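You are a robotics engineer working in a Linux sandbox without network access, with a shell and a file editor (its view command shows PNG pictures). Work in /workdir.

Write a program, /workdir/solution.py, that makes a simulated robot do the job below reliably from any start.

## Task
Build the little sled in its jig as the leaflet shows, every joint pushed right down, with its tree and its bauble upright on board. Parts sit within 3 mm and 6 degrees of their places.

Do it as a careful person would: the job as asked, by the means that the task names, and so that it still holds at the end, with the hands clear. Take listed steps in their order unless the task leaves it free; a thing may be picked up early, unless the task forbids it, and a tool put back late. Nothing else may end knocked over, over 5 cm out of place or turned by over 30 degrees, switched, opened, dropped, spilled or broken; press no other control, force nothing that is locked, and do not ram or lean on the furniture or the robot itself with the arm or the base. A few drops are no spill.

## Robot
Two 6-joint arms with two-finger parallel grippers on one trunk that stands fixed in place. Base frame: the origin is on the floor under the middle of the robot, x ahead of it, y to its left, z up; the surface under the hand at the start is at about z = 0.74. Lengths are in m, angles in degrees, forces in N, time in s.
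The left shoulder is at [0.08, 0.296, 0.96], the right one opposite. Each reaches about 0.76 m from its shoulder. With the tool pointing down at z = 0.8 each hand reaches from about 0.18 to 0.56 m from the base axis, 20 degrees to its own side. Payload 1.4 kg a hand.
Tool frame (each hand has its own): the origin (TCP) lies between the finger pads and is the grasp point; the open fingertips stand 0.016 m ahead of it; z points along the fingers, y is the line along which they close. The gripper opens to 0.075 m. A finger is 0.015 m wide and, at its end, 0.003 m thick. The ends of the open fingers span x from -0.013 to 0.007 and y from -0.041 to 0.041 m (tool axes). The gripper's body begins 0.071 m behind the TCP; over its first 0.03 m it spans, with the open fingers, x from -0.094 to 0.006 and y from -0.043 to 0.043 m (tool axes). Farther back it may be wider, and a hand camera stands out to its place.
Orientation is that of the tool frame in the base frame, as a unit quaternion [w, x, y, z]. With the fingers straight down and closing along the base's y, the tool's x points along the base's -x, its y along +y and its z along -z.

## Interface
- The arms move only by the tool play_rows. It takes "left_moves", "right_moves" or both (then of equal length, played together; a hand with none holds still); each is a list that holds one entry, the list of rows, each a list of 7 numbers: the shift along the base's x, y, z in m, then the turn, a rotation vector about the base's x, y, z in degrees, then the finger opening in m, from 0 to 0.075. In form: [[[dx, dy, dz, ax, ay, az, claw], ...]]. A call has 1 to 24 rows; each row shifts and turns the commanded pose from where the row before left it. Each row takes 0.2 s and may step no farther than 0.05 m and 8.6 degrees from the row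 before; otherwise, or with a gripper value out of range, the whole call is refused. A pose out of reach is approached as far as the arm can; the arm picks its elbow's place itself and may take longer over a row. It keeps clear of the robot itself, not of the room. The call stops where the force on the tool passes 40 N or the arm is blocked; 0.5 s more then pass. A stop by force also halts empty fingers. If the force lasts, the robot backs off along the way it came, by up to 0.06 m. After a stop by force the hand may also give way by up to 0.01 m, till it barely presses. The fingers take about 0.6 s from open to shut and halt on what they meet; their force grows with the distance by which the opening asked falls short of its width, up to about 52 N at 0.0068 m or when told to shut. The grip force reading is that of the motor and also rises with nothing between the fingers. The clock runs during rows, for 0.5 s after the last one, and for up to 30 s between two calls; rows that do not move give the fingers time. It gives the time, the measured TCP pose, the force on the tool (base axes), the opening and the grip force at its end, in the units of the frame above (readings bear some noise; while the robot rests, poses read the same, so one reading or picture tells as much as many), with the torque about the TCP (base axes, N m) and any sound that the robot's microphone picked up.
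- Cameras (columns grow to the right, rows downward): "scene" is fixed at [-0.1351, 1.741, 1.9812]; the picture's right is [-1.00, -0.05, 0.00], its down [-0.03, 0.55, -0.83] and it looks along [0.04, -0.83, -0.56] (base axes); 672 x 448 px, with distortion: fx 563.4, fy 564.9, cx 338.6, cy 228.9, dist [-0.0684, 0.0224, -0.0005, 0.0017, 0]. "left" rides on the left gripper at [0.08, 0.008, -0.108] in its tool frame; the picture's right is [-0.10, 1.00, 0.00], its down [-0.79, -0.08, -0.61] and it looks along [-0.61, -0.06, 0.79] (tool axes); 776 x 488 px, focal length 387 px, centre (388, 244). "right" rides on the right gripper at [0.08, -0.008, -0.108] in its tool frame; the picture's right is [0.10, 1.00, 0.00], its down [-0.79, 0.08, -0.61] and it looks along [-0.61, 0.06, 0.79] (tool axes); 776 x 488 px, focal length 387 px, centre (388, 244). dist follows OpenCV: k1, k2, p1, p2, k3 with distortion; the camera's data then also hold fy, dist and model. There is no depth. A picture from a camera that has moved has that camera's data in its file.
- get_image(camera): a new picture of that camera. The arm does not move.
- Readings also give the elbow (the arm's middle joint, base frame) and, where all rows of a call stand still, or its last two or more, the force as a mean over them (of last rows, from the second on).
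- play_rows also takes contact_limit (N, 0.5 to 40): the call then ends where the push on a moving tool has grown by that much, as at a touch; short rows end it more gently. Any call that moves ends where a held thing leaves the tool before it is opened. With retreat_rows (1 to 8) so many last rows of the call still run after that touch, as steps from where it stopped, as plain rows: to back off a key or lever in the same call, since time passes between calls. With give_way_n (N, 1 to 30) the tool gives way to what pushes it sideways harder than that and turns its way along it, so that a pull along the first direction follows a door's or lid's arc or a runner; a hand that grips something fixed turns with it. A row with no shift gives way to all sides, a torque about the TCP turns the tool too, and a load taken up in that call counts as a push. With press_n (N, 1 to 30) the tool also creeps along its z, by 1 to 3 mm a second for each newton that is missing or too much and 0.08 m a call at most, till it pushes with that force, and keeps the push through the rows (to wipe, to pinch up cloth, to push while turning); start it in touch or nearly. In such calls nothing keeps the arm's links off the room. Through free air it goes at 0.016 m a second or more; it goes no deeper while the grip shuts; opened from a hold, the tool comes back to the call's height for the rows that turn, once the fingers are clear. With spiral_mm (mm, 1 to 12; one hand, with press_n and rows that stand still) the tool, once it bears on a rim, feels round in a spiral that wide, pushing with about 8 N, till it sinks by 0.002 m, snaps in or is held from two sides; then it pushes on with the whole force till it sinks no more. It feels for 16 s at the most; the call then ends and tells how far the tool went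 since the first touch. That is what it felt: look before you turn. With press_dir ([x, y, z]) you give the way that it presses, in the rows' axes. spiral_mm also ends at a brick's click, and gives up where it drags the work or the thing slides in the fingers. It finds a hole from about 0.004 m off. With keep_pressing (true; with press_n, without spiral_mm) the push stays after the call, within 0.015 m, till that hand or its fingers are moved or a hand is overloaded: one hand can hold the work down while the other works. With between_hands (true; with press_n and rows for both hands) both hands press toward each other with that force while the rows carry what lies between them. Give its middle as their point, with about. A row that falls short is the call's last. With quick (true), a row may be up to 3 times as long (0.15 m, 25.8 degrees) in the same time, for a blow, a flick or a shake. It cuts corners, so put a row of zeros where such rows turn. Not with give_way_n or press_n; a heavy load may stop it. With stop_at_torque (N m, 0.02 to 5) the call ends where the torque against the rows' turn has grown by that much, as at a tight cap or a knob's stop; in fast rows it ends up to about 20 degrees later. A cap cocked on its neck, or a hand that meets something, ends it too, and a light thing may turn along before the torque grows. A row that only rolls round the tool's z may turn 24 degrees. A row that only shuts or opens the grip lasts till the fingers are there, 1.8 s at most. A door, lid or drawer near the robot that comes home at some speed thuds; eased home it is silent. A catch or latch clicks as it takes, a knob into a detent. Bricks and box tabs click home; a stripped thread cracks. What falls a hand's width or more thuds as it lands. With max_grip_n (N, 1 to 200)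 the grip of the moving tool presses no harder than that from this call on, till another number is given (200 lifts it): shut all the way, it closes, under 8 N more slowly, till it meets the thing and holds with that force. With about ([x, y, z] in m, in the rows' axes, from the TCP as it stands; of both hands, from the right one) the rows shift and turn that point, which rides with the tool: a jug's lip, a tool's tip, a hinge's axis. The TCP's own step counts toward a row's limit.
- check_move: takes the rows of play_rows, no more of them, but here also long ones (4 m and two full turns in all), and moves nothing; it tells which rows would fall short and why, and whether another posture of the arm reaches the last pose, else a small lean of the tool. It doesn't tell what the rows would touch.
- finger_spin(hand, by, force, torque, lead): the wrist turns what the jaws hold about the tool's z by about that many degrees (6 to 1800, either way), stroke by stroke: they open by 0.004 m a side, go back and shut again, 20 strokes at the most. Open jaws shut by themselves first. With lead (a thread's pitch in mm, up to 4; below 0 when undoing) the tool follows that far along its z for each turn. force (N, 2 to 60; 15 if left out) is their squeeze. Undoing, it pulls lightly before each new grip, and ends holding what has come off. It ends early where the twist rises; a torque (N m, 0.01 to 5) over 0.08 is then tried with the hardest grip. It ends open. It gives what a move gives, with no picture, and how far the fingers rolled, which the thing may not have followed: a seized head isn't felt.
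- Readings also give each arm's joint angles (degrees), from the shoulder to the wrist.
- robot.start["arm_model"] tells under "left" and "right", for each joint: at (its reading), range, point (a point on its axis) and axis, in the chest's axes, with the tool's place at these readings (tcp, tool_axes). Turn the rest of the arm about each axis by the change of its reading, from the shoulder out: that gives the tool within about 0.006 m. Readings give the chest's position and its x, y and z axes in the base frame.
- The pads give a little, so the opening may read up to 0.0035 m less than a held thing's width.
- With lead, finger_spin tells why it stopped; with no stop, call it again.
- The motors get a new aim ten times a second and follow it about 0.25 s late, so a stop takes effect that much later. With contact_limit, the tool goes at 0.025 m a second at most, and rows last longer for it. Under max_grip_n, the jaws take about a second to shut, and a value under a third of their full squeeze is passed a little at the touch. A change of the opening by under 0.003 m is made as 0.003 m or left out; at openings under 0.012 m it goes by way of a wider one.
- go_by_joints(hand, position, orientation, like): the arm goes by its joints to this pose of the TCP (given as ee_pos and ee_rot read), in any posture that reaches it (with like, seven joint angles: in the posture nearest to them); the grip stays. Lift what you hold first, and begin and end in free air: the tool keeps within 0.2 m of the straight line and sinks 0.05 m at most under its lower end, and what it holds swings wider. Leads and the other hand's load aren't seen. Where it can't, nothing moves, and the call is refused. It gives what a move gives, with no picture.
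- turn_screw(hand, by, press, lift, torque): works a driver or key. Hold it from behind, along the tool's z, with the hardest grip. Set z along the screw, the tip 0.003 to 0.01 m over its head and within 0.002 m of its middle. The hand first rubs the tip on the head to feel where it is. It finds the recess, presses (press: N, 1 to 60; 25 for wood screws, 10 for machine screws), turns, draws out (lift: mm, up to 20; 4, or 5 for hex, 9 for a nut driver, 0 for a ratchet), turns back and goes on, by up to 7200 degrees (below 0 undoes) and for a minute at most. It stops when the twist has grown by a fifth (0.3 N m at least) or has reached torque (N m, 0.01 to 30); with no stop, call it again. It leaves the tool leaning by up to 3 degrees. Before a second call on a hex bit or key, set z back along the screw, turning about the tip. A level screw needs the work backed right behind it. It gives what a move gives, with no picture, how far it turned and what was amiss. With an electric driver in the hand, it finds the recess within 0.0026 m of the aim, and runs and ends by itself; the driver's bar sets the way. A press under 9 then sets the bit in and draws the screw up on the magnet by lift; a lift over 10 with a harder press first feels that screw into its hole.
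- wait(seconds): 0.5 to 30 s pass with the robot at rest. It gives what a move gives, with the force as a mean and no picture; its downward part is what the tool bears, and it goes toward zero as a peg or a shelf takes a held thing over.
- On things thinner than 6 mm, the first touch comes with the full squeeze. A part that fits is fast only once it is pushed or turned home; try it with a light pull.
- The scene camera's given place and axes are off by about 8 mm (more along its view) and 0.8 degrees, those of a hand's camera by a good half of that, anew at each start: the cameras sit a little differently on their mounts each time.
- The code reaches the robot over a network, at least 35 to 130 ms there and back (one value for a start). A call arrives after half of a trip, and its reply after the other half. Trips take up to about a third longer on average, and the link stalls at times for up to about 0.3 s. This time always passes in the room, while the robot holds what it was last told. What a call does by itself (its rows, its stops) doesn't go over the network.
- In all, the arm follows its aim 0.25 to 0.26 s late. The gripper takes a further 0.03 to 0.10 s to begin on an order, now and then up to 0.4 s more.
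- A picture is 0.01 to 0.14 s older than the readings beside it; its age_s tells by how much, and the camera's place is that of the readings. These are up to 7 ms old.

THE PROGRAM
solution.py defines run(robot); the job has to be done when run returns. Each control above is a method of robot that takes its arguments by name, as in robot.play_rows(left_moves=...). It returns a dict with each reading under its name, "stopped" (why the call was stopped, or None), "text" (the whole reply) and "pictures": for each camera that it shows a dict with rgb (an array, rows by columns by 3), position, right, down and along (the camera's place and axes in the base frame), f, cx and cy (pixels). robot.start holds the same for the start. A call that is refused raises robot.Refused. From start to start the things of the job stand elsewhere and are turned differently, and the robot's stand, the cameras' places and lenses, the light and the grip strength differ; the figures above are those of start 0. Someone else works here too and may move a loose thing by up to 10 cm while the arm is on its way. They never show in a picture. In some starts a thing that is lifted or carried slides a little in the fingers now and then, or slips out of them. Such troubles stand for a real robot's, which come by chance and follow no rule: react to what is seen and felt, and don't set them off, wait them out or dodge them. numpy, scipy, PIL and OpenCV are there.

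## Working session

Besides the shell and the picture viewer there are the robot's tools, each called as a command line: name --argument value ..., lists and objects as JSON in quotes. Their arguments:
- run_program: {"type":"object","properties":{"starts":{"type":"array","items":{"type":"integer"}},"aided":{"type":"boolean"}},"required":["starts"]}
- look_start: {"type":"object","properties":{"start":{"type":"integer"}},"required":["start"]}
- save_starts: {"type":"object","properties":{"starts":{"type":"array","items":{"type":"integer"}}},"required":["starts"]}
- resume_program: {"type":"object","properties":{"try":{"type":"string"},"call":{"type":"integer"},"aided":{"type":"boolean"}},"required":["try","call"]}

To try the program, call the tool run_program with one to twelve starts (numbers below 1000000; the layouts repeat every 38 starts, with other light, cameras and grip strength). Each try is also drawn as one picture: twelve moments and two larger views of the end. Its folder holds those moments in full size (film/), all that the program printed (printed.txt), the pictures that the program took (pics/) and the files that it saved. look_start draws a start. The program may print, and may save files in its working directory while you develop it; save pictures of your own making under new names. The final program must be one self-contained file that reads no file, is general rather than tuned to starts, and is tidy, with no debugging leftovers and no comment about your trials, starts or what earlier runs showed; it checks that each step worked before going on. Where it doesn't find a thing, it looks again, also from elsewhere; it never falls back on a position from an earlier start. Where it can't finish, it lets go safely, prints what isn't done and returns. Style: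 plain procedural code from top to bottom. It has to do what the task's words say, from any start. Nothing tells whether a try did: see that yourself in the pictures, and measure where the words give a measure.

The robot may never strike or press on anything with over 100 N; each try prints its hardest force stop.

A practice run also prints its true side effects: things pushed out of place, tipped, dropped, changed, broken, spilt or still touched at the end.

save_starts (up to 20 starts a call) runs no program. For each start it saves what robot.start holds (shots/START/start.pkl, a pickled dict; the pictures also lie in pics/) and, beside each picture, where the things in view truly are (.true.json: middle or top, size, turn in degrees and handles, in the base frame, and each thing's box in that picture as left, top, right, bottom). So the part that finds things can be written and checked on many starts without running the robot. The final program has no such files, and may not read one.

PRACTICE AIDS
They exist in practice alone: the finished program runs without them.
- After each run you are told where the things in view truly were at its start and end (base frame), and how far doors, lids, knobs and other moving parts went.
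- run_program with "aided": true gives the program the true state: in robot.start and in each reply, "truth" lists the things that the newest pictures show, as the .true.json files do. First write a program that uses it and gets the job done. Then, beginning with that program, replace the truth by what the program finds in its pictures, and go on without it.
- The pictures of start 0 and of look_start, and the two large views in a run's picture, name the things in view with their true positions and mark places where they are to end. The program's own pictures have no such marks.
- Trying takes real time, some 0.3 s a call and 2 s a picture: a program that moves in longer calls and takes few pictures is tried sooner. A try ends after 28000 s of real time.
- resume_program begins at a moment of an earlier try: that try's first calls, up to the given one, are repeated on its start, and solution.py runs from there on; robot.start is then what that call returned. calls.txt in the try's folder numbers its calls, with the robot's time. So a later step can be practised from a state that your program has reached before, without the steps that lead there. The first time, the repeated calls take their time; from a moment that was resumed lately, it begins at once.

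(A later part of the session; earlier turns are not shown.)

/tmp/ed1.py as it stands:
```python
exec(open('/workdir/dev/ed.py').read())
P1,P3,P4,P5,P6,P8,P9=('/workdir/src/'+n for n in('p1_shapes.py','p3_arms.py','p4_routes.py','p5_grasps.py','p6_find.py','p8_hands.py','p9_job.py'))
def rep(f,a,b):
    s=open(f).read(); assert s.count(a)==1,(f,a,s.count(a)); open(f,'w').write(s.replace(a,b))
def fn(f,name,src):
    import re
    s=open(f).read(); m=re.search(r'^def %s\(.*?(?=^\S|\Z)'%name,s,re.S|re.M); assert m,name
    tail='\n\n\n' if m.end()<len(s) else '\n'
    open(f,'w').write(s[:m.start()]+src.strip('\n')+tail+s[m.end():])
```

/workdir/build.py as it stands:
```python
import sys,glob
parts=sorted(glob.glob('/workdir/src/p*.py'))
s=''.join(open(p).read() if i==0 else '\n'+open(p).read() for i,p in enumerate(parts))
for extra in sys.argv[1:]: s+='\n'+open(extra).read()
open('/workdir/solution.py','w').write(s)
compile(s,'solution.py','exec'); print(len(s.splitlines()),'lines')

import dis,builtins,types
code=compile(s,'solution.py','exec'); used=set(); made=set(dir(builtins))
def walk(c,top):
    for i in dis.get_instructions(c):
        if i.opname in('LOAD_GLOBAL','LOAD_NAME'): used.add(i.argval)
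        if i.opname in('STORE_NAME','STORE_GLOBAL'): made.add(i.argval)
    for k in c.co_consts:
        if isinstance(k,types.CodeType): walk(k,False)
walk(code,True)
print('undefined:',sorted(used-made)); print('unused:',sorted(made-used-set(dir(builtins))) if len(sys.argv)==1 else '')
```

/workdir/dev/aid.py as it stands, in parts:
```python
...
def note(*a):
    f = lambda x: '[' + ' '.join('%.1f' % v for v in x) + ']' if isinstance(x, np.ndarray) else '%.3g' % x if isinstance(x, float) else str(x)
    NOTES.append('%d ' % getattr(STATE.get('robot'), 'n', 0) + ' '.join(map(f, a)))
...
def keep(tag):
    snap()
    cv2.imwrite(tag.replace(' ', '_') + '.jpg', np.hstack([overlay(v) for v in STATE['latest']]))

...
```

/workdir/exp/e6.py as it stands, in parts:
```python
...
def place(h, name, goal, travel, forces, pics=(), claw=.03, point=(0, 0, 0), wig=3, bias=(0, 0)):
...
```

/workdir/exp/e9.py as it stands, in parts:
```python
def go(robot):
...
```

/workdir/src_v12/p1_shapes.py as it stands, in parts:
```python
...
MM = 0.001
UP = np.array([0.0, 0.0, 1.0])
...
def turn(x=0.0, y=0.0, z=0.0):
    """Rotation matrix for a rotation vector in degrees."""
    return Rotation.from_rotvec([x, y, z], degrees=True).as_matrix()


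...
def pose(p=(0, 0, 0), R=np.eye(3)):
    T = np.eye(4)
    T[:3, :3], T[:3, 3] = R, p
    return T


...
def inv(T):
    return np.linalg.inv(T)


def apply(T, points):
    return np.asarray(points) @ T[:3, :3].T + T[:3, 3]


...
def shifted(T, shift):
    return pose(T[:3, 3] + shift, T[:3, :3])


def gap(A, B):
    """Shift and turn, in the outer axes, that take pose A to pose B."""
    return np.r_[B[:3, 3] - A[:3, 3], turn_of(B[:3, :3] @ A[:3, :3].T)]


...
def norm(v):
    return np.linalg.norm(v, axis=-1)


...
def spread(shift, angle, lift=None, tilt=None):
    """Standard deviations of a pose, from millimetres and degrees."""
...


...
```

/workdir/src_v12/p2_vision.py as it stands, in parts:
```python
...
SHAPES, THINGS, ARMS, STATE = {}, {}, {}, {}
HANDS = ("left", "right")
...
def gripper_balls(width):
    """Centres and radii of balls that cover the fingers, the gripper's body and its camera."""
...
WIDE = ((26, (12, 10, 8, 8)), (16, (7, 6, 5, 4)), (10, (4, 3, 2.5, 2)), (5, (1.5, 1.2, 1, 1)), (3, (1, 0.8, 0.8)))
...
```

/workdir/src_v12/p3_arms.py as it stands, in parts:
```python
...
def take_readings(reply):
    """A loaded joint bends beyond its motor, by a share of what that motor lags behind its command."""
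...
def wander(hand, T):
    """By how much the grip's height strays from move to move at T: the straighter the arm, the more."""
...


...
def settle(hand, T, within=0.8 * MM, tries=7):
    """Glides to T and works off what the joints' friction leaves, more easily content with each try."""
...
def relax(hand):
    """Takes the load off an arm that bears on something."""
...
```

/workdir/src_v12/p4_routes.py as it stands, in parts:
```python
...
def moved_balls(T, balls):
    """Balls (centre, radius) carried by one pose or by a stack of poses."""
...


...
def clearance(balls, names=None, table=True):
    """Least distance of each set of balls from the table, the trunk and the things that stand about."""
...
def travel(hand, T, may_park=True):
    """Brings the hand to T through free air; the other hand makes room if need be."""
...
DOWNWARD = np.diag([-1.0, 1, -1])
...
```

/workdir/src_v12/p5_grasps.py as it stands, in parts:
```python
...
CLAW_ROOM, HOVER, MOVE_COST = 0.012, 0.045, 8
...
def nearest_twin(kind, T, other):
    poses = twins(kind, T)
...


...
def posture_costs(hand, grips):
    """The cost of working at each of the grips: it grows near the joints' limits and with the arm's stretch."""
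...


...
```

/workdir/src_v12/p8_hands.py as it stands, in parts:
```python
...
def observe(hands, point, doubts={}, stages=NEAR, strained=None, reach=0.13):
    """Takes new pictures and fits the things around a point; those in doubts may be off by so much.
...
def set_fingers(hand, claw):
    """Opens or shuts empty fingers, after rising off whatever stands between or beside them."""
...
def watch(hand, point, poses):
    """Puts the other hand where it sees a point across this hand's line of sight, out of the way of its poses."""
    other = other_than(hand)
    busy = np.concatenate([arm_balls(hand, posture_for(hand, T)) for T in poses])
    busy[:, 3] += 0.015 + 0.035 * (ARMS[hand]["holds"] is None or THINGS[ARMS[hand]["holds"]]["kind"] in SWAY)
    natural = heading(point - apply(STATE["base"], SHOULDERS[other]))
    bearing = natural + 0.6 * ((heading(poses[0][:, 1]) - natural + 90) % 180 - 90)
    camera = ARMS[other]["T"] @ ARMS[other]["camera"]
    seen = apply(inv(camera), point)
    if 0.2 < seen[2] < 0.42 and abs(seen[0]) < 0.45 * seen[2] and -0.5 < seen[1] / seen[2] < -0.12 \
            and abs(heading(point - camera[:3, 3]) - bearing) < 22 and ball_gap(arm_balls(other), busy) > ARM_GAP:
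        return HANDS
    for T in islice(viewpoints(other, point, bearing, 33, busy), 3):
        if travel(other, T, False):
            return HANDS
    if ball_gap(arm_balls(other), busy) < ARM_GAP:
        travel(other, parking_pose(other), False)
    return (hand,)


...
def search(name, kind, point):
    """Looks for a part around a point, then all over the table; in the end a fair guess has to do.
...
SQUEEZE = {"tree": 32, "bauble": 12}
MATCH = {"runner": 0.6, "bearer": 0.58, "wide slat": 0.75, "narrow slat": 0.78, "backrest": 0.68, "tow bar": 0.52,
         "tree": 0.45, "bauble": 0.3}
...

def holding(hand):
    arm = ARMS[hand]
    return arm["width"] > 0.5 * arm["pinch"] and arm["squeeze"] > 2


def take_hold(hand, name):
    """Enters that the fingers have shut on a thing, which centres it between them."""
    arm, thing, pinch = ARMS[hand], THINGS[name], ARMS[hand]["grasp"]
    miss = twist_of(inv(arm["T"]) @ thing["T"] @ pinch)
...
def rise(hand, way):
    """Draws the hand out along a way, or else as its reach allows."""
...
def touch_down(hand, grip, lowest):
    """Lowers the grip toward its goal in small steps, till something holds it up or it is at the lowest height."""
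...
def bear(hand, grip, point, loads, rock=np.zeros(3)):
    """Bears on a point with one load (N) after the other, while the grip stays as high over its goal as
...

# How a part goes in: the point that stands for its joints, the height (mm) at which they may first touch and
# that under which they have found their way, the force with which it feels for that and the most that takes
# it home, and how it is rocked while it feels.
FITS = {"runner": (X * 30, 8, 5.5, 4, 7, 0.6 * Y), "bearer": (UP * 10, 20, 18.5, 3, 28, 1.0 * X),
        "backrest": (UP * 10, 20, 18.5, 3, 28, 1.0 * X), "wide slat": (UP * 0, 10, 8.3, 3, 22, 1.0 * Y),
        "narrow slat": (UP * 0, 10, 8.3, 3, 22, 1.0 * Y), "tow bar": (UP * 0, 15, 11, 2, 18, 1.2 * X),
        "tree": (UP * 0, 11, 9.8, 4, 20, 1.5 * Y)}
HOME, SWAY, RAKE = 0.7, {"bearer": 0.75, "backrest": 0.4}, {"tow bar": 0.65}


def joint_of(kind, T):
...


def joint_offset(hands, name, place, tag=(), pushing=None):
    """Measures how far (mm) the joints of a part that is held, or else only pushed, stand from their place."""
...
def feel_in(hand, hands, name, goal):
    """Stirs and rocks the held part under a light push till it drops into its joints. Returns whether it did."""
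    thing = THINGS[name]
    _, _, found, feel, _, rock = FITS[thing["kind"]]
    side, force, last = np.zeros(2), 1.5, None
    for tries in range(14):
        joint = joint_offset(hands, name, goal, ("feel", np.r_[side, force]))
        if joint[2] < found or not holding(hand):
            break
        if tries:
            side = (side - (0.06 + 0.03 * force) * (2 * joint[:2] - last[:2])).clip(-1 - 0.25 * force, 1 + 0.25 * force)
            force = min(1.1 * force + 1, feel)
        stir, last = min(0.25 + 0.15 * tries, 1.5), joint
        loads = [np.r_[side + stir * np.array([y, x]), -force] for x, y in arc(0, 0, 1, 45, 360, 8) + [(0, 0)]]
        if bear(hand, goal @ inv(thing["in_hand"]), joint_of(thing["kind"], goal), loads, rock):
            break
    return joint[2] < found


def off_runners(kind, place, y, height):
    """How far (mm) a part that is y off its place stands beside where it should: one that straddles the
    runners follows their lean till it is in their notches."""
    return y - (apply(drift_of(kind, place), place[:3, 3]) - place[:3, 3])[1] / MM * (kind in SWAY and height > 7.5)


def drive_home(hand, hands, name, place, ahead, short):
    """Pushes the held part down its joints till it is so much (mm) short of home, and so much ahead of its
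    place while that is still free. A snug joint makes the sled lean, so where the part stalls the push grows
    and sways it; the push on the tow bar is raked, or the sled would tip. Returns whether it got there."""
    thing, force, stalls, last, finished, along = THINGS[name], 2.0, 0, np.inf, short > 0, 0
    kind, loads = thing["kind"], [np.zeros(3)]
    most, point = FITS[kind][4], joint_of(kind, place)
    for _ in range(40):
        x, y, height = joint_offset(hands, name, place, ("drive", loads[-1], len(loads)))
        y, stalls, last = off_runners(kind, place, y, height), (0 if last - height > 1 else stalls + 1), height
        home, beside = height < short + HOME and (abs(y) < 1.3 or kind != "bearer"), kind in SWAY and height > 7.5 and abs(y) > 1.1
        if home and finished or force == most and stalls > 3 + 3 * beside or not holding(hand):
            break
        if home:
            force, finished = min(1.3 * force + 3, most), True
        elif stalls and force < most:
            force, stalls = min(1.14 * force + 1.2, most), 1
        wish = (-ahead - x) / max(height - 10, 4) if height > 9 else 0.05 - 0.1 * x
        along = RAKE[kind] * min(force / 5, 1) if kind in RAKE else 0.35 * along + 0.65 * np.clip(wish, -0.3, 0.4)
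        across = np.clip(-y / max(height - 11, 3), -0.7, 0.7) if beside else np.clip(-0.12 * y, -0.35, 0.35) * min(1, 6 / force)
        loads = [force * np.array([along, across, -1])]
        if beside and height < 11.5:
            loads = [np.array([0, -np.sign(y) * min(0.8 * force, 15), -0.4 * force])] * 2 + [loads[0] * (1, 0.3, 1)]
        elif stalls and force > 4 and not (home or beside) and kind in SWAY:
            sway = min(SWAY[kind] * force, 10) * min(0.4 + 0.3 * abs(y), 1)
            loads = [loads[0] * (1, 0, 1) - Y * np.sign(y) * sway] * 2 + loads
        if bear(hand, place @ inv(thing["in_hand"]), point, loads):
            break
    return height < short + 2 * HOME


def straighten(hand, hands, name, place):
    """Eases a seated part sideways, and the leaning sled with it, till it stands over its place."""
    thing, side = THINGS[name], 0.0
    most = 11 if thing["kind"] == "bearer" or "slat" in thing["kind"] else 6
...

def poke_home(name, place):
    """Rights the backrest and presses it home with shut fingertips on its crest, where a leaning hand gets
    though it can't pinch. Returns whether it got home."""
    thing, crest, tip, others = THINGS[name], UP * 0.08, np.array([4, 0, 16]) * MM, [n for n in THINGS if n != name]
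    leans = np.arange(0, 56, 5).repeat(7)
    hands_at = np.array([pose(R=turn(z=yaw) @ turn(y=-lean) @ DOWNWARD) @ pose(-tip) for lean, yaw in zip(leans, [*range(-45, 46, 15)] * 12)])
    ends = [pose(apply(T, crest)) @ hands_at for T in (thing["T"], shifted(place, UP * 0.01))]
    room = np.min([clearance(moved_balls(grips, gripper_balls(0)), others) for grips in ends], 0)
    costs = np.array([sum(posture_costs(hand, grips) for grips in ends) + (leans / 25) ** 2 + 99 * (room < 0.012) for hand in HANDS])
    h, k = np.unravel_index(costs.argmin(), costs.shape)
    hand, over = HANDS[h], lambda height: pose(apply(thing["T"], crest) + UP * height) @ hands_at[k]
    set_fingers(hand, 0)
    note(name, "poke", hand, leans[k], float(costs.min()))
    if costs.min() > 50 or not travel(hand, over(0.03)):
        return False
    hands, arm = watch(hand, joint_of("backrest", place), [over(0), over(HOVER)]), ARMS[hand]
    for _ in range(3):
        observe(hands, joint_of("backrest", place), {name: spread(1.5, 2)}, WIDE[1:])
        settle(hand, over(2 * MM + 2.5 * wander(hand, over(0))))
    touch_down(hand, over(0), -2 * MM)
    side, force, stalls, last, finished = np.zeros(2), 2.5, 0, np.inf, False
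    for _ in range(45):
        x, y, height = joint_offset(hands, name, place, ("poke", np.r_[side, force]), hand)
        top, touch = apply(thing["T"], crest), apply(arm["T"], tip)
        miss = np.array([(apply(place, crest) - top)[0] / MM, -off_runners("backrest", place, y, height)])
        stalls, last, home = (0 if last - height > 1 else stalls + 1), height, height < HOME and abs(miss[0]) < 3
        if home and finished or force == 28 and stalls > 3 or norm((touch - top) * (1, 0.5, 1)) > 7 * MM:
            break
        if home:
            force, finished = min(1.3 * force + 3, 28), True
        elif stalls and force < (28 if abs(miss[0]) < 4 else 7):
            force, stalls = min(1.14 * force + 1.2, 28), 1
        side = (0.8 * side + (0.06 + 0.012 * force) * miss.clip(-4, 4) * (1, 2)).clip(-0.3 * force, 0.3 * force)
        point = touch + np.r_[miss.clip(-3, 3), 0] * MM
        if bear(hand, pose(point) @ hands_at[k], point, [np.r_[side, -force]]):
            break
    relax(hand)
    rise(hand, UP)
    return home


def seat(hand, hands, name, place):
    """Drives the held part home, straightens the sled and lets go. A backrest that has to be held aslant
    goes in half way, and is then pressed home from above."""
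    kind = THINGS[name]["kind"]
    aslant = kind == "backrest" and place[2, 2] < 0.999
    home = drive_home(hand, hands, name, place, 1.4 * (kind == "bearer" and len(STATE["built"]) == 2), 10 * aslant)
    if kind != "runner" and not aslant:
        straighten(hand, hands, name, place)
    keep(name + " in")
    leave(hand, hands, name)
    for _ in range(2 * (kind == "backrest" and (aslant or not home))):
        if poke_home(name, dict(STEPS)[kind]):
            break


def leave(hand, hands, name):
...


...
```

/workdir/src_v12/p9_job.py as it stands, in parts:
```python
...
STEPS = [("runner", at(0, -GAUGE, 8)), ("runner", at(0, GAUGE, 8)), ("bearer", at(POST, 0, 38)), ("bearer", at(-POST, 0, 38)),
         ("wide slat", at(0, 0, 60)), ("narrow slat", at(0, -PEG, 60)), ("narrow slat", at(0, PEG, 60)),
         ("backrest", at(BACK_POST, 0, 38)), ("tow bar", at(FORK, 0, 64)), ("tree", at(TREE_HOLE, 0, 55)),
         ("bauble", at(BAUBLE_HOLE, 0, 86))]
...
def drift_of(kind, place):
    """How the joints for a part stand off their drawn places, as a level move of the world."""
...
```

```bash
cd /workdir && cat > /tmp/e1.py <<'EOF'
exec(open('/tmp/ed1.py').read())
fn(P8,'holding','''
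def holding(hand):
    """Whether something is between the fingers. Fingers that don't squeeze get time to shut."""
    arm = ARMS[hand]
    if arm["width"] > 0.5 * arm["pinch"] and arm["squeeze"] < 2:
        take_readings(STATE["robot"].wait(seconds=1))
    return arm["width"] > 0.5 * arm["pinch"]
''')
rep(P8,'"narrow slat": 0.78','"narrow slat": 0.72')
rep(P8,'''# How a part goes in: the point that stands for its joints, the height (mm) at which they may first touch and
# that under which they have found their way, the force with which it feels for that and the most that takes
# it home, and how it is rocked while it feels.
FITS = {"runner": (X * 30, 8, 5.5, 4, 7, 0.6 * Y), "bearer": (UP * 10, 20, 18.5, 3, 28, 1.0 * X),
        "backrest": (UP * 10, 20, 18.5, 3, 28, 1.0 * X), "wide slat": (UP * 0, 10, 8.3, 3, 22, 1.0 * Y),
        "narrow slat": (UP * 0, 10, 8.3, 3, 22, 1.0 * Y), "tow bar": (UP * 0, 15, 11, 2, 18, 1.2 * X),
        "tree": (UP * 0, 11, 9.8, 4, 20, 1.5 * Y)}
HOME, SWAY, RAKE = 0.7, {"bearer": 0.75, "backrest": 0.4}, {"tow bar": 0.65}
''','''# How a part goes in: the point that stands for its joints, the height (mm) at which they may first touch and
# that under which they have found their way, the force with which it feels for that, how it is rocked
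# meanwhile, the most force that takes it home and what share of that may go sideways.
FITS = {"runner": (X * 30, 8, 5.5, 4, 0.6 * Y, 7, 0.1), "bearer": (UP * 10, 20, 18.5, 3, 1.0 * X, 26, 0.85),
        "backrest": (UP * 10, 20, 18.5, 3, 1.0 * X, 26, 0.45), "wide slat": (UP * 0, 10, 8.3, 3, 1.0 * Y, 26, 0.5),
        "narrow slat": (UP * 0, 10, 8.3, 3, 1.0 * Y, 22, 0.4), "tow bar": (UP * 0, 15, 11, 2, 1.2 * X, 18, 0.4),
        "tree": (UP * 0, 11, 9.8, 4, 1.5 * Y, 20, 0.2)}
HOME, NOTCHED, STRADDLING, RAKE = 0.7, 8.6, ("bearer", "backrest"), {"tow bar": 0.65}
''')
rep(P8,'_, _, found, feel, _, rock = FITS[thing["kind"]]','found, feel, rock = FITS[thing["kind"]][2:5]')
rep(P8,'["kind"] in SWAY)','["kind"] in STRADDLING)')
fn(P8,'off_runners','''
def still_to_go(kind, place, y, height):
    """For a part that is y (mm) off its place: whether it can still slide across the runners, how far it stands
    beside where it should, and how far its joints have yet to go. While it can slide it is to follow the runners'
    lean; after that, what they lean is what its joints lack."""
    if kind in STRADDLING and height > NOTCHED:
        return True, y - (apply(drift_of(kind, place), place[:3, 3]) - place[:3, 3])[1] / MM, height + abs(y)
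    return False, y, height + abs(y) * (kind in STRADDLING)
''')
fn(P8,'drive_home','''
def drive_home(hand, hands, name, place, ahead, short):
    """Pushes the held part down its joints till it is so much (mm) short of home, and so much ahead of its
    place while that is still free. A snug joint makes the sled lean and then binds, so a side force rights the
    sled as the push grows; the push on the tow bar is raked, or the sled would tip. Returns whether it got there."""
    thing, force, along, across, stalls, last, finished = THINGS[name], 2.0, 0, 0, 0, np.inf, short > 0
    kind, shove, loads = thing["kind"], 1, [np.zeros(3)]
    (most, sideways), point = FITS[kind][5:], joint_of(kind, place)
    for _ in range(40):
        x, y, height = joint_offset(hands, name, place, ("drive", loads[-1], len(loads)))
        sliding, y, left = still_to_go(kind, place, y - 0.03 * loads[-1][1], height)
        stalls, last = (0 if last - left > 0.9 else stalls + 1), left
        home = height < short + HOME and (short > 0 or abs(y) < (0.9 if kind in STRADDLING else 1.3))
        if home and finished or force == most and stalls > 4 or not holding(hand):
            break
        if home:
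            force, across, finished = min(1.3 * force + 3, most), across * force / min(1.3 * force + 3, most), True
        elif stalls and force < most:
            force, stalls = min(1.14 * force + 1.2, most), 1
        wish = (-ahead - x) / max(height - 10, 4) if height > 9 else 0.05 - 0.1 * x
        along = RAKE[kind] * min(force / 5, 1) if kind in RAKE else 0.35 * along + 0.65 * np.clip(wish, -0.3, 0.4)
        if sliding:
            across = np.clip(-y / max(height - 11, 3), -0.7, 0.7) * (1 if abs(y) > 1.1 else 0.4)
        else:
            limit = min(max(sideways, 0.7 * (kind in STRADDLING and height < 2)), 20 / force)
            across = np.clip(across - (0.1 if across * y < -0.3 or abs(y) < 1.5 else 0.2) * y, -limit, limit)
        loads = [force * np.array([along, across, -1])]
        if sliding and stalls and height < 10.8:
            shove = -np.sign(y) if abs(y) > 1.6 else -shove
            loads = [np.array([0, shove * min(0.7 * force, 12), -0.5 * force])] * 2 + [loads[0] * (1, 0.3, 1)]
        if bear(hand, place @ inv(thing["in_hand"]), point, loads):
            break
    return left < short + 2.5 * HOME
''')
s=open(P8).read()
import re
m=re.search(r'^def straighten\(.*?(?=^def )',s,re.S|re.M); open(P8,'w').write(s[:m.start()]+s[m.end():])
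fn(P8,'poke_home','''
def poke_home(name, place):
    """Rights the backrest and presses it home with shut fingertips on its arch, where a leaning hand gets though
    it can't pinch; on a leaning sled they press from the side that it leans to. Returns whether it got home."""
    thing, tip, others = THINGS[name], np.array([4, 0, 16]) * MM, [n for n in THINGS if n != name]
    thing["T"] = nearest_twin("backrest", thing["T"], place)
    _, y, height, roll = gap(place, thing["T"])[:4] / (MM, MM, MM, 1)
    aside = np.clip(16 * (y + 0.7 * roll), -25, 25) * (height < NOTCHED)
    spot = np.array([0, aside, 49.6 + 30.4 * np.sqrt(1 - (aside / 55) ** 2)]) * MM
    leans, yaws = np.array(list(product(range(0, 56, 5), range(-45, 46, 15)))).T
    hands_at = np.array([pose(R=turn(z=yaw) @ turn(y=-lean) @ DOWNWARD) @ pose(-tip) for lean, yaw in zip(leans, yaws)])
    ends = [pose(apply(T, spot)) @ hands_at for T in (thing["T"], shifted(place, UP * 0.01))]
    room = np.min([clearance(moved_balls(grips, gripper_balls(0)), others) for grips in ends], 0)
    costs = np.array([sum(posture_costs(hand, grips) for grips in ends) + (leans / 25) ** 2 + 99 * (room < 0.012) for hand in HANDS])
    h, k = np.unravel_index(costs.argmin(), costs.shape)
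    hand, over = HANDS[h], lambda height: pose(apply(thing["T"], spot) + UP * height) @ hands_at[k]
    set_fingers(hand, 0)
    note(name, "poke", hand, leans[k], float(costs.min()), float(aside))
    if costs.min() > 50 or not travel(hand, over(0.03)):
        return False
    hands, arm = watch(hand, joint_of("backrest", place), [over(0), over(HOVER)]), ARMS[hand]
    for _ in range(3):
        observe(hands, joint_of("backrest", place), {name: spread(1.5, 2)}, WIDE[1:])
        settle(hand, over(2 * MM + 2.5 * wander(hand, over(0))))
    touch_down(hand, over(0), -2 * MM)
    side, force, stalls, last, finished = np.zeros(2), 2.5, 0, np.inf, False
    for _ in range(45):
        x, y, height = joint_offset(hands, name, place, ("poke", np.r_[side, force]), hand)
        top, touch = apply(thing["T"], spot), apply(arm["T"], tip)
        _, y, left = still_to_go("backrest", place, y, height)
        miss = np.array([(apply(place, spot) - top)[0] / MM, -y])
        stalls, last = (0 if last - left > 0.9 else stalls + 1), left
        home = height < HOME and abs(miss[0]) < 3 and abs(y) < 1
        if home and finished or force == 26 and stalls > 4 or norm((touch - top) * (1, 0.5, 1)) > 7 * MM:
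            break
        if home:
            force, finished = min(1.3 * force + 3, 26), True
        elif stalls > (0 if abs(miss[0]) < 4 or force < 7 else 4) and force < 26:
            force, stalls = min(1.14 * force + 1.2, 26), 1
        limit = force * np.array([np.clip(0.1 * abs(miss[0]), 0.3, 0.7), 0.3])
        side = (0.8 * side + (0.06 + 0.012 * force) * miss.clip(-7, 7) * (1, 2)).clip(-limit, limit)
        point = touch + np.r_[miss.clip(-3, 3), 0] * MM
        if bear(hand, pose(point) @ hands_at[k], point, [np.r_[side, 0] - force * np.array([0, aside / 70, 1])]):
            break
    relax(hand)
    rise(hand, UP)
    observe(hands, joint_of("backrest", place), {name: spread(1.5, 2)}, WIDE[1:])
    return home
''')
fn(P8,'seat','''
def seat(hand, hands, name, place):
    """Drives the held part home and lets go. A backrest that has to be held aslant goes in half way,
    and is then pressed home from above."""
    kind = THINGS[name]["kind"]
    aslant = kind == "backrest" and place[2, 2] < 0.999
    home = drive_home(hand, hands, name, place, 1.4 * (kind == "bearer" and len(STATE["built"]) == 2), 10 * aslant)
    keep(name + " in")
    leave(hand, hands, name)
    for _ in range(3 * (kind == "backrest" and (aslant or not home))):
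        if poke_home(name, dict(STEPS)[kind]):
            break
''')
EOF
python3 /tmp/e1.py && python3 build.py; cat src/p6*; ls exp | tail -30; cat exp/e9.py 2>/dev/null | head -20
```

```text
2277 lines
undefined: ['keep', 'mm', 'note', 'note_truth']
unused: ['BLUE', 'between', 'build', 'clear_hands', 'set_up', 'survey']

# ---------------------------------------------------------------- finding things
# Many poses of a shape are scored against the colours and the edges of several views at once; the
# best ones are fitted and then judged by how well their edges and colours match.

WOODEN, REDDISH, BLUISH, WHITE, GOLDEN, BARE = range(6)
COLOUR_OF = np.array([WOODEN, WOODEN, WOODEN, WOODEN, REDDISH, BLUISH, WHITE, GOLDEN, BARE, WHITE])
HOLDERS = {"jig": 16, "rack": 11, "slat rest": 13, "ornament rack": 16}
GOOD = {"leaflet": 0.45, "rack": 0.5, "slat rest": 0.45, "bauble": 0.4, "tree": 0.62, "bearer": 0.7, "tow bar": 0.55, "backrest": 0.55}
SEATS = {
    "runner": [("rack", at(2.4, -40, 4)), ("rack", at(2.4, -85, 4))],
    "bearer": [("rack", at(-15, 42, 4)), ("rack", at(-85, 42, 4))],
    "backrest": [("rack", at(65, 42, 4))],
    "slat rest": [("wide slat", at(0, 0, -13))],
    "tree": [("ornament rack", at(0, -40, 5))],
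    "bauble": [("ornament rack", at(0, 38, 35)), ("wide slat", at(BAUBLE_HOLE, 0, 26))],
}
FAIR, CAP_REACH = 0.72, np.arange(23, 28) * MM


def ramp(x, low, high):
    return np.clip((x - low) / (high - low), 0, 1)


def sample(view, points):
    """Rows and columns of points (camera frame) in a picture, and which of them are in sight."""
    uv = pixels(view, points).clip(-1, 2000) + 0.5
    rows, columns = view["free"].shape
    v, u = uv[..., 1].astype(int).clip(0, rows - 1), uv[..., 0].astype(int).clip(0, columns - 1)
    return v, u, (points[..., 2] > 0.05) & (uv > 0).all(-1) & (uv < (columns, rows)).all(-1) & view["free"][v, u]


def table_grid(step, low=(0.2, -0.75), high=(0.8, 0.55)):
    """Points of the table's plane, in the world frame."""
    x, y = np.meshgrid(*[np.arange(a, b, step) for a, b in zip(low, high)])
    return apply(STATE["base"], np.c_[x.ravel(), y.ravel(), np.full(x.size, TABLE)]) * (1, 1, 0)


def study(view):
    """Adds to a view how much each pixel has of each colour, and its distance from edges of each direction."""
    if "colours" in view:
        return view
    logs, arm = np.log(cv2.GaussianBlur(view["rgb"], (0, 0), 0.8) + np.float32(8)), ARMS[view["hand"]]
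    v, u, seen = sample(view, apply(inv(camera_of(view)), table_grid(0.005, (0.25, -0.4), (0.65, 0.45))))
    grey = logs[v[seen], u[seen]]
    grey = grey[(abs(grey[:, 0] - grey[:, 2] + 0.1) < 0.3) & (abs(grey[:, 0] - grey[:, 1]) < 0.2) & (grey[:, 1] > 4)]
    if len(grey) > 200 or "grey" not in arm:
        arm["grey"] = np.median(grey, 0) if len(grey) else np.full(3, 4.8)
    r, g, b = np.moveaxis(logs - arm["grey"], -1, 0)
    red, dull = ramp(r - g, 0.55, 0.8), 1 - ramp(np.maximum(abs(r - b), abs(r - g) * 2), 0.12, 0.25)
    weight = (dull * (abs(g) < 0.3)).astype(np.float32)
    light = g - cv2.blur(g.astype(np.float32) * weight, (91, 91)) / (cv2.blur(weight, (91, 91)) + 0.02)
    view["colours"] = (255 * np.array([
        ramp(r - b, 0.15, 0.35) * ramp(g - b, 0.03, 0.15) * (1 - red), red, ramp(b - r, 0.1, 0.35),
        ramp(2 * light + r - g, 0.08, 0.3) * (1 - ramp(abs(r - b), 0.3, 0.45)),
        ramp(2 * g - b - r, 0.14, 0.24) * ramp(g - b, 0.28, 0.4) * ramp(r - g, 0.05, 0.1),
        dull * ramp(light, -0.5, -0.3) * (1 - ramp(light, 0.15, 0.3))])).astype(np.uint8)
    if "leaflet" in THINGS:
        outline = apply(inv(camera_of(view)) @ THINGS["leaflet"]["T"], SHAPES["leaflet"]["point"] * 1.04 - X * 6 * MM)
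        outline = pixels(view, outline[outline[:, 2] > 0.03]).astype(np.int32)
        if len(outline) > 2:
            cv2.fillConvexPoly(view["colours"][WHITE], cv2.convexHull(outline), 50)
    dx, dy = (cv2.Sobel(view["smooth"] * 400, cv2.CV_32F, *order) for order in ((1, 0), (0, 1)))
    channel = np.argmax(dx ** 2 + dy ** 2, -1)[..., None]
    dx, dy = (np.take_along_axis(d, channel, -1)[..., 0] for d in (dx, dy))
    edge = (cv2.Canny(dx.astype(np.int16), dy.astype(np.int16), 25, 55, L2gradient=True) > 0) & view["free"]
    direction = np.arctan2(dx, -dy) / np.pi * 8
    view["edges"] = np.array([cv2.distanceTransform((~(edge & (abs((direction - k + 4) % 8 - 4) < 0.85))).astype(np.uint8),
                                                    cv2.DIST_L2, 3).clip(0, 60) * 4 for k in range(8)], np.uint8)
    return view


def colour_spots(shape, count):
    """Points just inside a shape, with their colours."""
    points, colours = shape["point"] - (shape["a"] + shape["b"]) * 1.8 * MM, COLOUR_OF[shape["finish"][:, 0]]
    if PAPER in shape["finish"]:
        low = shape["point"][:, 2] < 0.04
        outside = (shape["point"] + shape["b"] * 8 * MM)[low] - X * 6 * MM
        points = np.r_[(shape["point"] - shape["b"] * 4 * MM)[low], outside]
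        colours = np.repeat([WHITE, BARE], low.sum())
    if "ball" in shape:
        points, colours = unit(np.random.default_rng(0).normal(size=(count, 3))) * shape["ball"] * 0.95, np.full(count, BLUISH)
    k = np.linspace(0, len(points) - 1, count).astype(int)
    return points[k], colours[k]


def carried(T, vectors, shift=1):
    return vectors.astype(np.float32) @ np.swapaxes(T[:, :3, :3], 1, 2) + T[:, None, :3, 3] * shift


def colour_score(shape, poses, views, count):
    points, colours = colour_spots(shape, count)
    total, seen_total = np.zeros(len(poses)), 0.4 * count
    for view in views:
        v, u, seen = sample(view, carried((inv(camera_of(view)) @ poses).astype(np.float32), points))
        total, seen_total = total + (view["colours"][colours, v, u] * seen).sum(1) / 255, seen_total + seen.sum(1)
    return total / seen_total


def edge_score(shape, poses, views, count, slack):
    k = np.linspace(0, len(shape["point"]) - 1, count).astype(int)
    total, seen_total = np.zeros(len(poses)), 0.25 * count
    for view in views:
        T = (inv(camera_of(view)) @ poses).astype(np.float32)
        if "ball" in shape:
            P, along, _ = ball_outline(shape["ball"], T[:, :3, 3], count)
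            v, u, seen = sample(view, P)
        else:
            P, along = carried(T, shape["point"][k]), carried(T, shape["along"][k], 0)
            sees_a, sees_b = ((carried(T, shape[face][k], 0) * P).sum(-1) < 0 for face in "ab")
            v, u, seen = sample(view, P)
            seen &= np.where(shape["kind"][k] == SMOOTH, sees_a ^ sees_b, sees_a | sees_b)
        d = along[..., :2] - P[..., :2] * along[..., 2:] / P[..., 2:].clip(0.01)
        direction = np.round(np.arctan2(d[..., 1], d[..., 0]) / np.pi * 8).astype(int) % 8
        miss = view["edges"][direction, v, u] / (4 * (0.7 + slack * view["f"] / P[..., 2].clip(0.05)))
        total, seen_total = total + (np.exp(-0.5 * miss ** 2) * seen).sum(1), seen_total + seen.sum(1)
    return total / seen_total


def score(shape, poses, views, count, slack):
    views = [view for view in views if sample(view, apply(inv(camera_of(view)) @ poses[0], shape["point"]))[2].any()
             or sample(view, apply(inv(camera_of(view)), poses[:, :3, 3]))[2].any()]
    parts = [colour_score(shape, some, views, count // 2).clip(0, 0.6) *
             (0.2 + edge_score(shape, some, views, count, slack))
             for some in np.array_split(poses, len(poses) // 4000 + 1)]
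    return np.concatenate(parts)


def best_views(views, point, count):
    """The views that show most of the surroundings of a point, from nearest."""
    around = point + np.array(list(product((-0.04, 0, 0.04), (-0.04, 0, 0.04), (0, 0.02))))
    local = [apply(inv(camera_of(view)), around) for view in views]
    worth = [sample(view, P)[2].mean() / max(norm(P).mean(), 0.25) for view, P in zip(views, local)]
    return [views[i] for i in np.argsort(worth)[::-1][:count] if worth[i] > 0]


def bare_share(views, points):
    """How much like bare table each point looks, in the view where it does most."""
    best = np.zeros(len(points))
    for view in views:
        v, u, seen = sample(view, apply(inv(camera_of(view)), points))
        best = np.maximum(best, cv2.blur(study(view)["colours"][BARE], (5, 5))[v, u] * seen / 255)
    return best


def table_spots(views, step, reach):
    """The points of the table within reach of a stretch that is seen bare, and not behind the leaflet."""
    coarse, spots = table_grid(0.01), table_grid(step)
    if "leaflet" in THINGS:
        behind = lambda P: (apply(inv(THINGS["leaflet"]["T"]), P) * (-1, 1, 0)).T
        coarse, spots = (P[(behind(P)[0] > 0) | (abs(behind(P)[1]) > 0.21)] for P in (coarse, spots))
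    bare = coarse[bare_share(views, coarse) > 0.8]
    bare = bare[cKDTree(bare).query_ball_point(bare, 0.021, return_length=True) >= 8]
    return spots[cKDTree(bare).query(spots)[0] < reach]


def support_under(points):
    height = np.zeros(len(points))
    for name, top in HOLDERS.items():
        if name in THINGS:
            local, (low, high) = apply(inv(THINGS[name]["T"]), points), bounds_of(SHAPES[name])
            height[((local > low) & (local < high))[:, :2].all(1)] = top * MM
    return height


def rests_to_try(kind):
    if kind == "bauble":
        return [(BALL, turn()), (BALL + 12.5, turn())]
    if kind in ("wide slat", "narrow slat"):
        return [(0, turn()), (13, turn())]
    return [(height, R) for height, R, _ in RESTS.get(kind, [(0, turn(), 0)])][:2 if kind == "bearer" else None]


def poses_to_try(kind, views, spots, turn_step):
    """Resting poses over the spots at which the views show the thing's colour."""
    points, colours = colour_spots(SHAPES[kind], 200)
    k = norm(points - points.mean(0)).argmin()
    anchor, poses = points[k] * (kind != "bauble"), []
    masks = [cv2.dilate(view["colours"][colours[k]], np.ones((9, 9))) for view in views]
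    for height, R in rests_to_try(kind):
        places = spots + UP * (height * MM + (R @ anchor)[2])
        total, seen_total = 0, 0.3
        for view, mask in zip(views, masks):
            v, u, seen = sample(view, apply(inv(camera_of(view)), places))
            total, seen_total = total + mask[v, u] / 255 * seen, seen_total + seen
        places = places[total / seen_total > 0.5]
        upright = SYMMETRIES.get(kind) is SPINS and R[2, 2] > 0.99
        half = kind in ("narrow slat", "tow bar", "bearer") and R[2, 2] > 0.99
        for yaw in np.arange(0, 180 if half else 360, 360 if upright else turn_step):
            T = np.tile(pose(R=turn(z=yaw) @ R), (len(places), 1, 1))
            T[:, :3, 3] = places - T[:, :3, :3] @ anchor
            poses.append(T)
    return np.concatenate(poses)


def jittered(T, middle, sd, dice, count=250):
    moves = np.tile(np.eye(4), (count, 1, 1))
    steps = dice.normal(size=(count, 6)) * sd * (np.arange(count) > 0)[:, None]
    moves[:, :3, :3] = Rotation.from_rotvec(steps[:, 3:], degrees=True).as_matrix()
    centre = apply(T, middle)
    moves[:, :3, 3] = steps[:, :3] + centre - moves[:, :3, :3] @ centre
    return moves @ T


def alike(kind, A, B, within):
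    """Whether two poses of a shape put it in much the same place."""
    points = SHAPES[kind]["point"][::7]
    return cdist(apply(A, points), apply(B, points)).min(1).max() < within + 3 * MM


def overlapping(kind, poses, count, depth):
    """At which of the poses a thing of this kind would stick in something else."""
    inner = carried(poses, colour_spots(SHAPES[kind], count)[0])
    inside = np.zeros(inner.shape[:2], bool)
    for thing in THINGS.values():
        if not thing["hand"]:
            inside |= distance_to(thing["shape"], thing["T"], inner.reshape(-1, 3), 0.005).reshape(inside.shape) < -depth
    return inside.mean(1) > 0.12


def best_poses(kind, poses, views, slack, count, freedom):
    """The best few distinct poses, each polished by trying its neighbours."""
    shape, dice, found = SHAPES[kind], np.random.default_rng(0), []
    if len(poses) > 3000:
        poses = poses[np.argsort(-score(shape, poses, views, 24, slack * 1.3))[:6000]]
    if len(poses) > 10:
        poses = poses[~overlapping(kind, poses, 16, 0)][:3000]
    for T in poses[np.argsort(-score(shape, poses, views, 120, slack))[:150]] if len(poses) else ():
        if len(found) < count and not any(alike(kind, T, other, 2 * slack) for other in found):
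            found.append(T)
    for i, T in enumerate(found):
        near = best_views(views, apply(T, middle_of(kind)), 5)
        for share in (1, 0.6, 0.3, 0.15) if near else ():
            tries = jittered(found[i], middle_of(kind) * (kind != "bauble"), freedom * share, dice)
            found[i] = tries[score(shape, tries, near, 120, slack * share).argmax()]
    return found


def find_cap(views, doubt):
    """Turns the bauble so that its cap lies where the views show gold; it may be off by so many degrees."""
    thing, T, ways = THINGS["bauble"], place_of("bauble"), unit(np.random.default_rng(0).normal(size=(100000, 3)))
    (axis, centre), ways = T[:3, 2:].T, ways[ways[:, 2] > -0.6]
    angles, sd, thing["sd"] = np.degrees(np.arccos((ways @ axis).clip(-1, 1))), thing["sd"], FIXED
    total = -0.5 * (angles / doubt) ** 2
    for view in views:
        view = {**study(view), "prior": np.diag(spread(1.5, 0) ** 2)}
        fit([view], ["bauble"] * (view["hand"] != thing["hand"]))
        ball, P = (apply(inv(camera_of(view)), points) for points in (centre, centre + ways * CAP_REACH[:, None, None]))
        scale = view["f"] * MM / max(ball[2], 0.1)
        brush = cv2.getStructuringElement(cv2.MORPH_ELLIPSE, (2 * int(3 * scale) + 1,) * 2)
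        gold = cv2.morphologyEx(view["colours"][GOLDEN], cv2.MORPH_CLOSE, brush) / np.float32(255)
        v, u, seen = sample(view, P)
        seen &= (((P - ball) * P).sum(-1) < 0) | (norm(np.cross(ball, unit(P))) > BALL * MM)
        likely = 100 * (cv2.GaussianBlur(gold, (0, 0), 5 * scale)[v, u] - 0.1) * seen
        total += (likely - (np.arange(-2, 3)[:, None] * 0.9) ** 2 / 2).max(0)
    best = total.argmax()
    T = pose(centre, turn(*unit(np.cross(axis, ways[best])) * angles[best]) @ T[:3, :3])
    thing.update({"in_hand": inv(ARMS[thing["hand"]]["T"]) @ T} if thing["hand"] else {"T": T}, sd=sd)


def judge(name, kind, T, views, sd, stages=NEAR):
    """Fits one guess and says how good it is, from 0 to 1; the views stay as they were."""
    near = [dict(view) for view in best_views(views, apply(T, middle_of(kind)), 4)]
    add_thing(name, kind, T, sd)
    share, count = fit(near, [name], FINE if kind == "bauble" else stages)[name] if near else (0, 0)
    if kind == "bauble":
        find_cap(near, 90)
    thing = THINGS.pop(name)
    bad = overlapping(kind, thing["T"][None], 150, -0.5 * MM)[0]
    colour = colour_score(thing["shape"], thing["T"][None], near, 100)[0] if near else 0
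    return share * count / (count + 10) * ramp(colour, 0.1, 0.45) * (not bad), thing["T"]


def guess_among(name, kind, views, poses, slack=3 * MM, count=4, freedom=spread(3, 4, 0, 0), sd=spread(4, 4, 1, 1)):
    """The best guess at a thing near the given poses: its merit, which is over 1 if the pictures bear it out, and its pose."""
    upright = poses[:, 2, 2] > 0.9
    tries = [T for some in (poses[upright], poses[~upright]) for T in best_poses(kind, some, views, slack, count, freedom)]
    quality, T = best_of(*[judge(name, kind, T, views, sd) for T in tries])
    return quality / GOOD.get(kind, 0.65), T


def best_of(*guesses):
    return max(guesses, key=lambda guess: guess[0], default=(0, None))


def enter(name, kind, guess, least=1.0):
    """Enters a thing if the guess at it has merit enough. Returns whether it has."""
    note("guess", name, float(guess[0]))
    if guess[0] > least:
        add_thing(name, kind, guess[1], spread(4, 4, 1, 1))
    return guess[0] > least
e13.py
e14.py
e15.py
e16.py
e17.py
e18.py
e19.py
e2.py
e20.py
e21.py
e22.py
e23.py
e24.py
e25.py
e26.py
e27.py
e28.py
e29.py
e3.py
e4.py
e5.py
e6.py
e7.py
e8.py
e9.py
lib.py
old_nudge.py
press_old.py
res.py
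sv.py
def go(robot):
    set_up(robot); h='left'; arm=ARMS[h]
    P=lambda q: joint_frames(h,q)[-1]
    T0=pose((0.45,0.15,0.93),turn(y=-12)@DOWNWARD)
    swing_through(h,[joints_for(h,T0)[0]])
    for ax in range(3):
        X=[];F=[]
        for a in list(range(1,25)):
            play(h,[shifted(T0,np.eye(3)[ax]*a*0.25*MM)],rest=3); X.append(mm(gap(T0,arm['read']))[:3]); F.append(arm['force'])
        print('axis',ax); print(np.array(X).T.round(1)); print(np.array(F).T.round(1))
        play(h,[shifted(T0,-np.eye(3)[(ax+1)%3]*4*MM),T0],rest=3)
    X=[]
    play(h,[shifted(T0,np.array([5,5,5])*MM)]); X.append(mm(gap(T0,arm['read']))[:3])
    for i in range(6): take_readings(robot.wait(seconds=0.5*2**(i//2))); X.append(mm(gap(T0,arm['read']))[:3])
    for i in range(6): play(h,[],rest=1); X.append(mm(gap(T0,arm['read']))[:3])
    print(np.array(X).T.round(1))
```

```bash
cd /workdir && cat exp/res.py; sed -n 1,75p src/p7*; python3 dev/n.py 53 124 0 100000 150 | grep -A45 "tree plan" | head -70
```

```text
RESUMES=[(39,11,744)]

# ---------------------------------------------------------------- taking stock

PARTS = {"runner": 2, "bearer": 2, "wide slat": 1, "narrow slat": 2, "backrest": 1, "tow bar": 1, "tree": 1, "bauble": 1}
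FIXED = spread(0, 0)


def grip_by_jig(view):
    """The grip's pose relative to the jig, from one view and an arm that is not calibrated yet; or None."""
    poses = poses_to_try("jig", [study(view)], table_grid(0.012), 6)
    guesses = [T @ flip for T in best_poses("jig", poses, [view], 7 * MM, 4, spread(8, 4, 12, 2))
               for flip in (at(), at(-6, yaw=180)) if (T @ flip)[0, 0] > 0]
    quality, T = best_of(*[judge("jig", "jig", T, [view], spread(30, 6), WIDE) for T in guesses])
    if quality < 0.8:
        return None
    add_thing("jig", "jig", T, FIXED)
    fit([view], ["jig"], WIDE)
    del THINGS["jig"]
    return inv(T) @ view["T"]


def calibrate(sightings):
    """Places the robot relative to the jig, and finds the arms' biases, from views with the grips' poses."""
    size = PASSING.start

    def misses(x):
        STATE["base"] = inv(pose((x[0], x[1], TABLE), turn(z=x[2])))
        for i, hand in enumerate(HANDS):
            ARMS[hand]["bias"] = np.r_[x[3 + i * size:][:size], np.zeros(6)] * BIAS_SD
        return np.concatenate([x[3:], *[twist_of(inv(true_pose(view["hand"], view["joints"], ARMS[view["hand"]]["bias"])) @ T)
                                        / spread(1.5, 0.4) for view, T in sightings]])

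    view, T = sightings[0]
    jig = inv(STATE["base"]) @ view["T"] @ inv(T)
    misses(least_squares(misses, np.r_[jig[:2, 3], heading(jig[:, 0]), np.zeros(2 * size)], x_scale="jac", max_nfev=15).x)
    add_thing("jig", "jig", at(), FIXED)


def learn_from(views, names):
    """Goes through the views in their order and learns the arms' biases anew from the named things."""
    for hand, arm in ARMS.items():
        arm["covariance"], last = np.diag(BIAS_SD ** 2), arm["joints"]
        mine = [view for view in views if view["hand"] == hand]
        for view in sorted(mine, key=lambda v: -len(edges_in_sight(v, "jig", {"jig": at()}, {})[0])):
            forget(hand, last, view["joints"])
            last, result = view["joints"], fit([expect(view)], names, WIDE)
            count = sum(n for _, n in result.values())
            if count > 80 and sum(share * n for share, n in result.values()) > 0.7 * count:
                learn(view)
            else:
                expect(view)
        forget(hand, last, arm["joints"])
        arm["T"] = true_pose(hand, arm["joints"], arm["bias"])


def names_of(kind):
    return [kind if PARTS.get(kind, 1) == 1 else f"{kind} {i + 1}" for i in range(PARTS.get(kind, 1))]


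def seats_of(kind):
    return np.array([THINGS[holder]["T"] @ seat for holder, seat in SEATS.get(kind, ()) if holder in THINGS]).reshape(-1, 4, 4)


def guess_on_table(name, kind, views, spots):
    """Looks for a thing in its holder's seats, then on the table at the spots."""
    guess = guess_among(name, kind, views, seats_of(kind))
    if guess[0] * GOOD.get(kind, 0.65) > 0.78:
        return guess
    spots = spots if kind in ("bauble", "wide slat", "narrow slat") and "slat rest" in THINGS else spots[support_under(spots) == 0]
    return best_of(guess, guess_among(name, kind, views, poses_to_try(kind, views, spots, 12 if kind == "tree" else 6)))


def guess_askew(name, kind, views, spots):
    """Looks for a part that has come to lie on other things or leans on them."""
    poses = np.concatenate([poses_to_try(kind, views, spots[::2] + UP * height, 12) for height in (0.008, 0.017, 0.035, 0.065)])
950 tree plan ('right', True, '2.8', '28') [-30.9 -0.5 88.2 2.6 -29.9 9.8]
953 pick tree 0.59 [7.6 1.5 0.3 0.2 -1.8 -0.2] [-4.7 2.5 51.8 0.6 1.5 0.3]
955 pick tree 0.47 [9.9 2.5 0.3 -0.1 -1.9 -0.1] [-2.4 -0.7 20.2 0.2 -0.2 -0.2]
959 pick tree 0.48 [11.1 2.6 0.5 -0.1 -1.9 -0.1] [-0.7 -0.2 3.8 0.2 -0.6 -0.1]
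961 width 0.0218 31.3 [1.1 -0.0 0.3 -0.1 -0.1 0.2]
965 TROUBLE missed
972 guess tree 1.09
972 SEARCH [-4.5 14.0 33.6 -146.3 -50.5 -87.7]
972 tree plan ('right', False, '21.5', '28') [-227.6 132.9 18.5 37.2 -44.3 73.7]
975 pick tree 0.37 [4.2 0.7 -0.1 -0.2 -0.0 -1.9] [-4.4 2.6 50.1 0.7 -0.2 1.6]
975 TROUBLE moved
1003 guess tree 1.06
1003 SEARCH [73.4 -474.2 0.7 74.0 130.6 -43.4]
1003 tree plan ('right', True, '9.1', '28') [-25.6 -6.6 90.1 27.4 39.1 -66.2]
1006 pick tree 0.21 [-1.2 0.2 -0.4 -0.2 -0.0 -1.1] [-14.9 -3.1 44.7 0.3 0.0 1.4]
1006 TROUBLE moved
1033 guess tree 0.821
1033 SEARCH [105.2 154.7 -16.3 -143.1 -58.7 -20.6]
1033 tree plan None None
1035 FIN ['tree not fitted', 'bauble not fitted'] 1876
```

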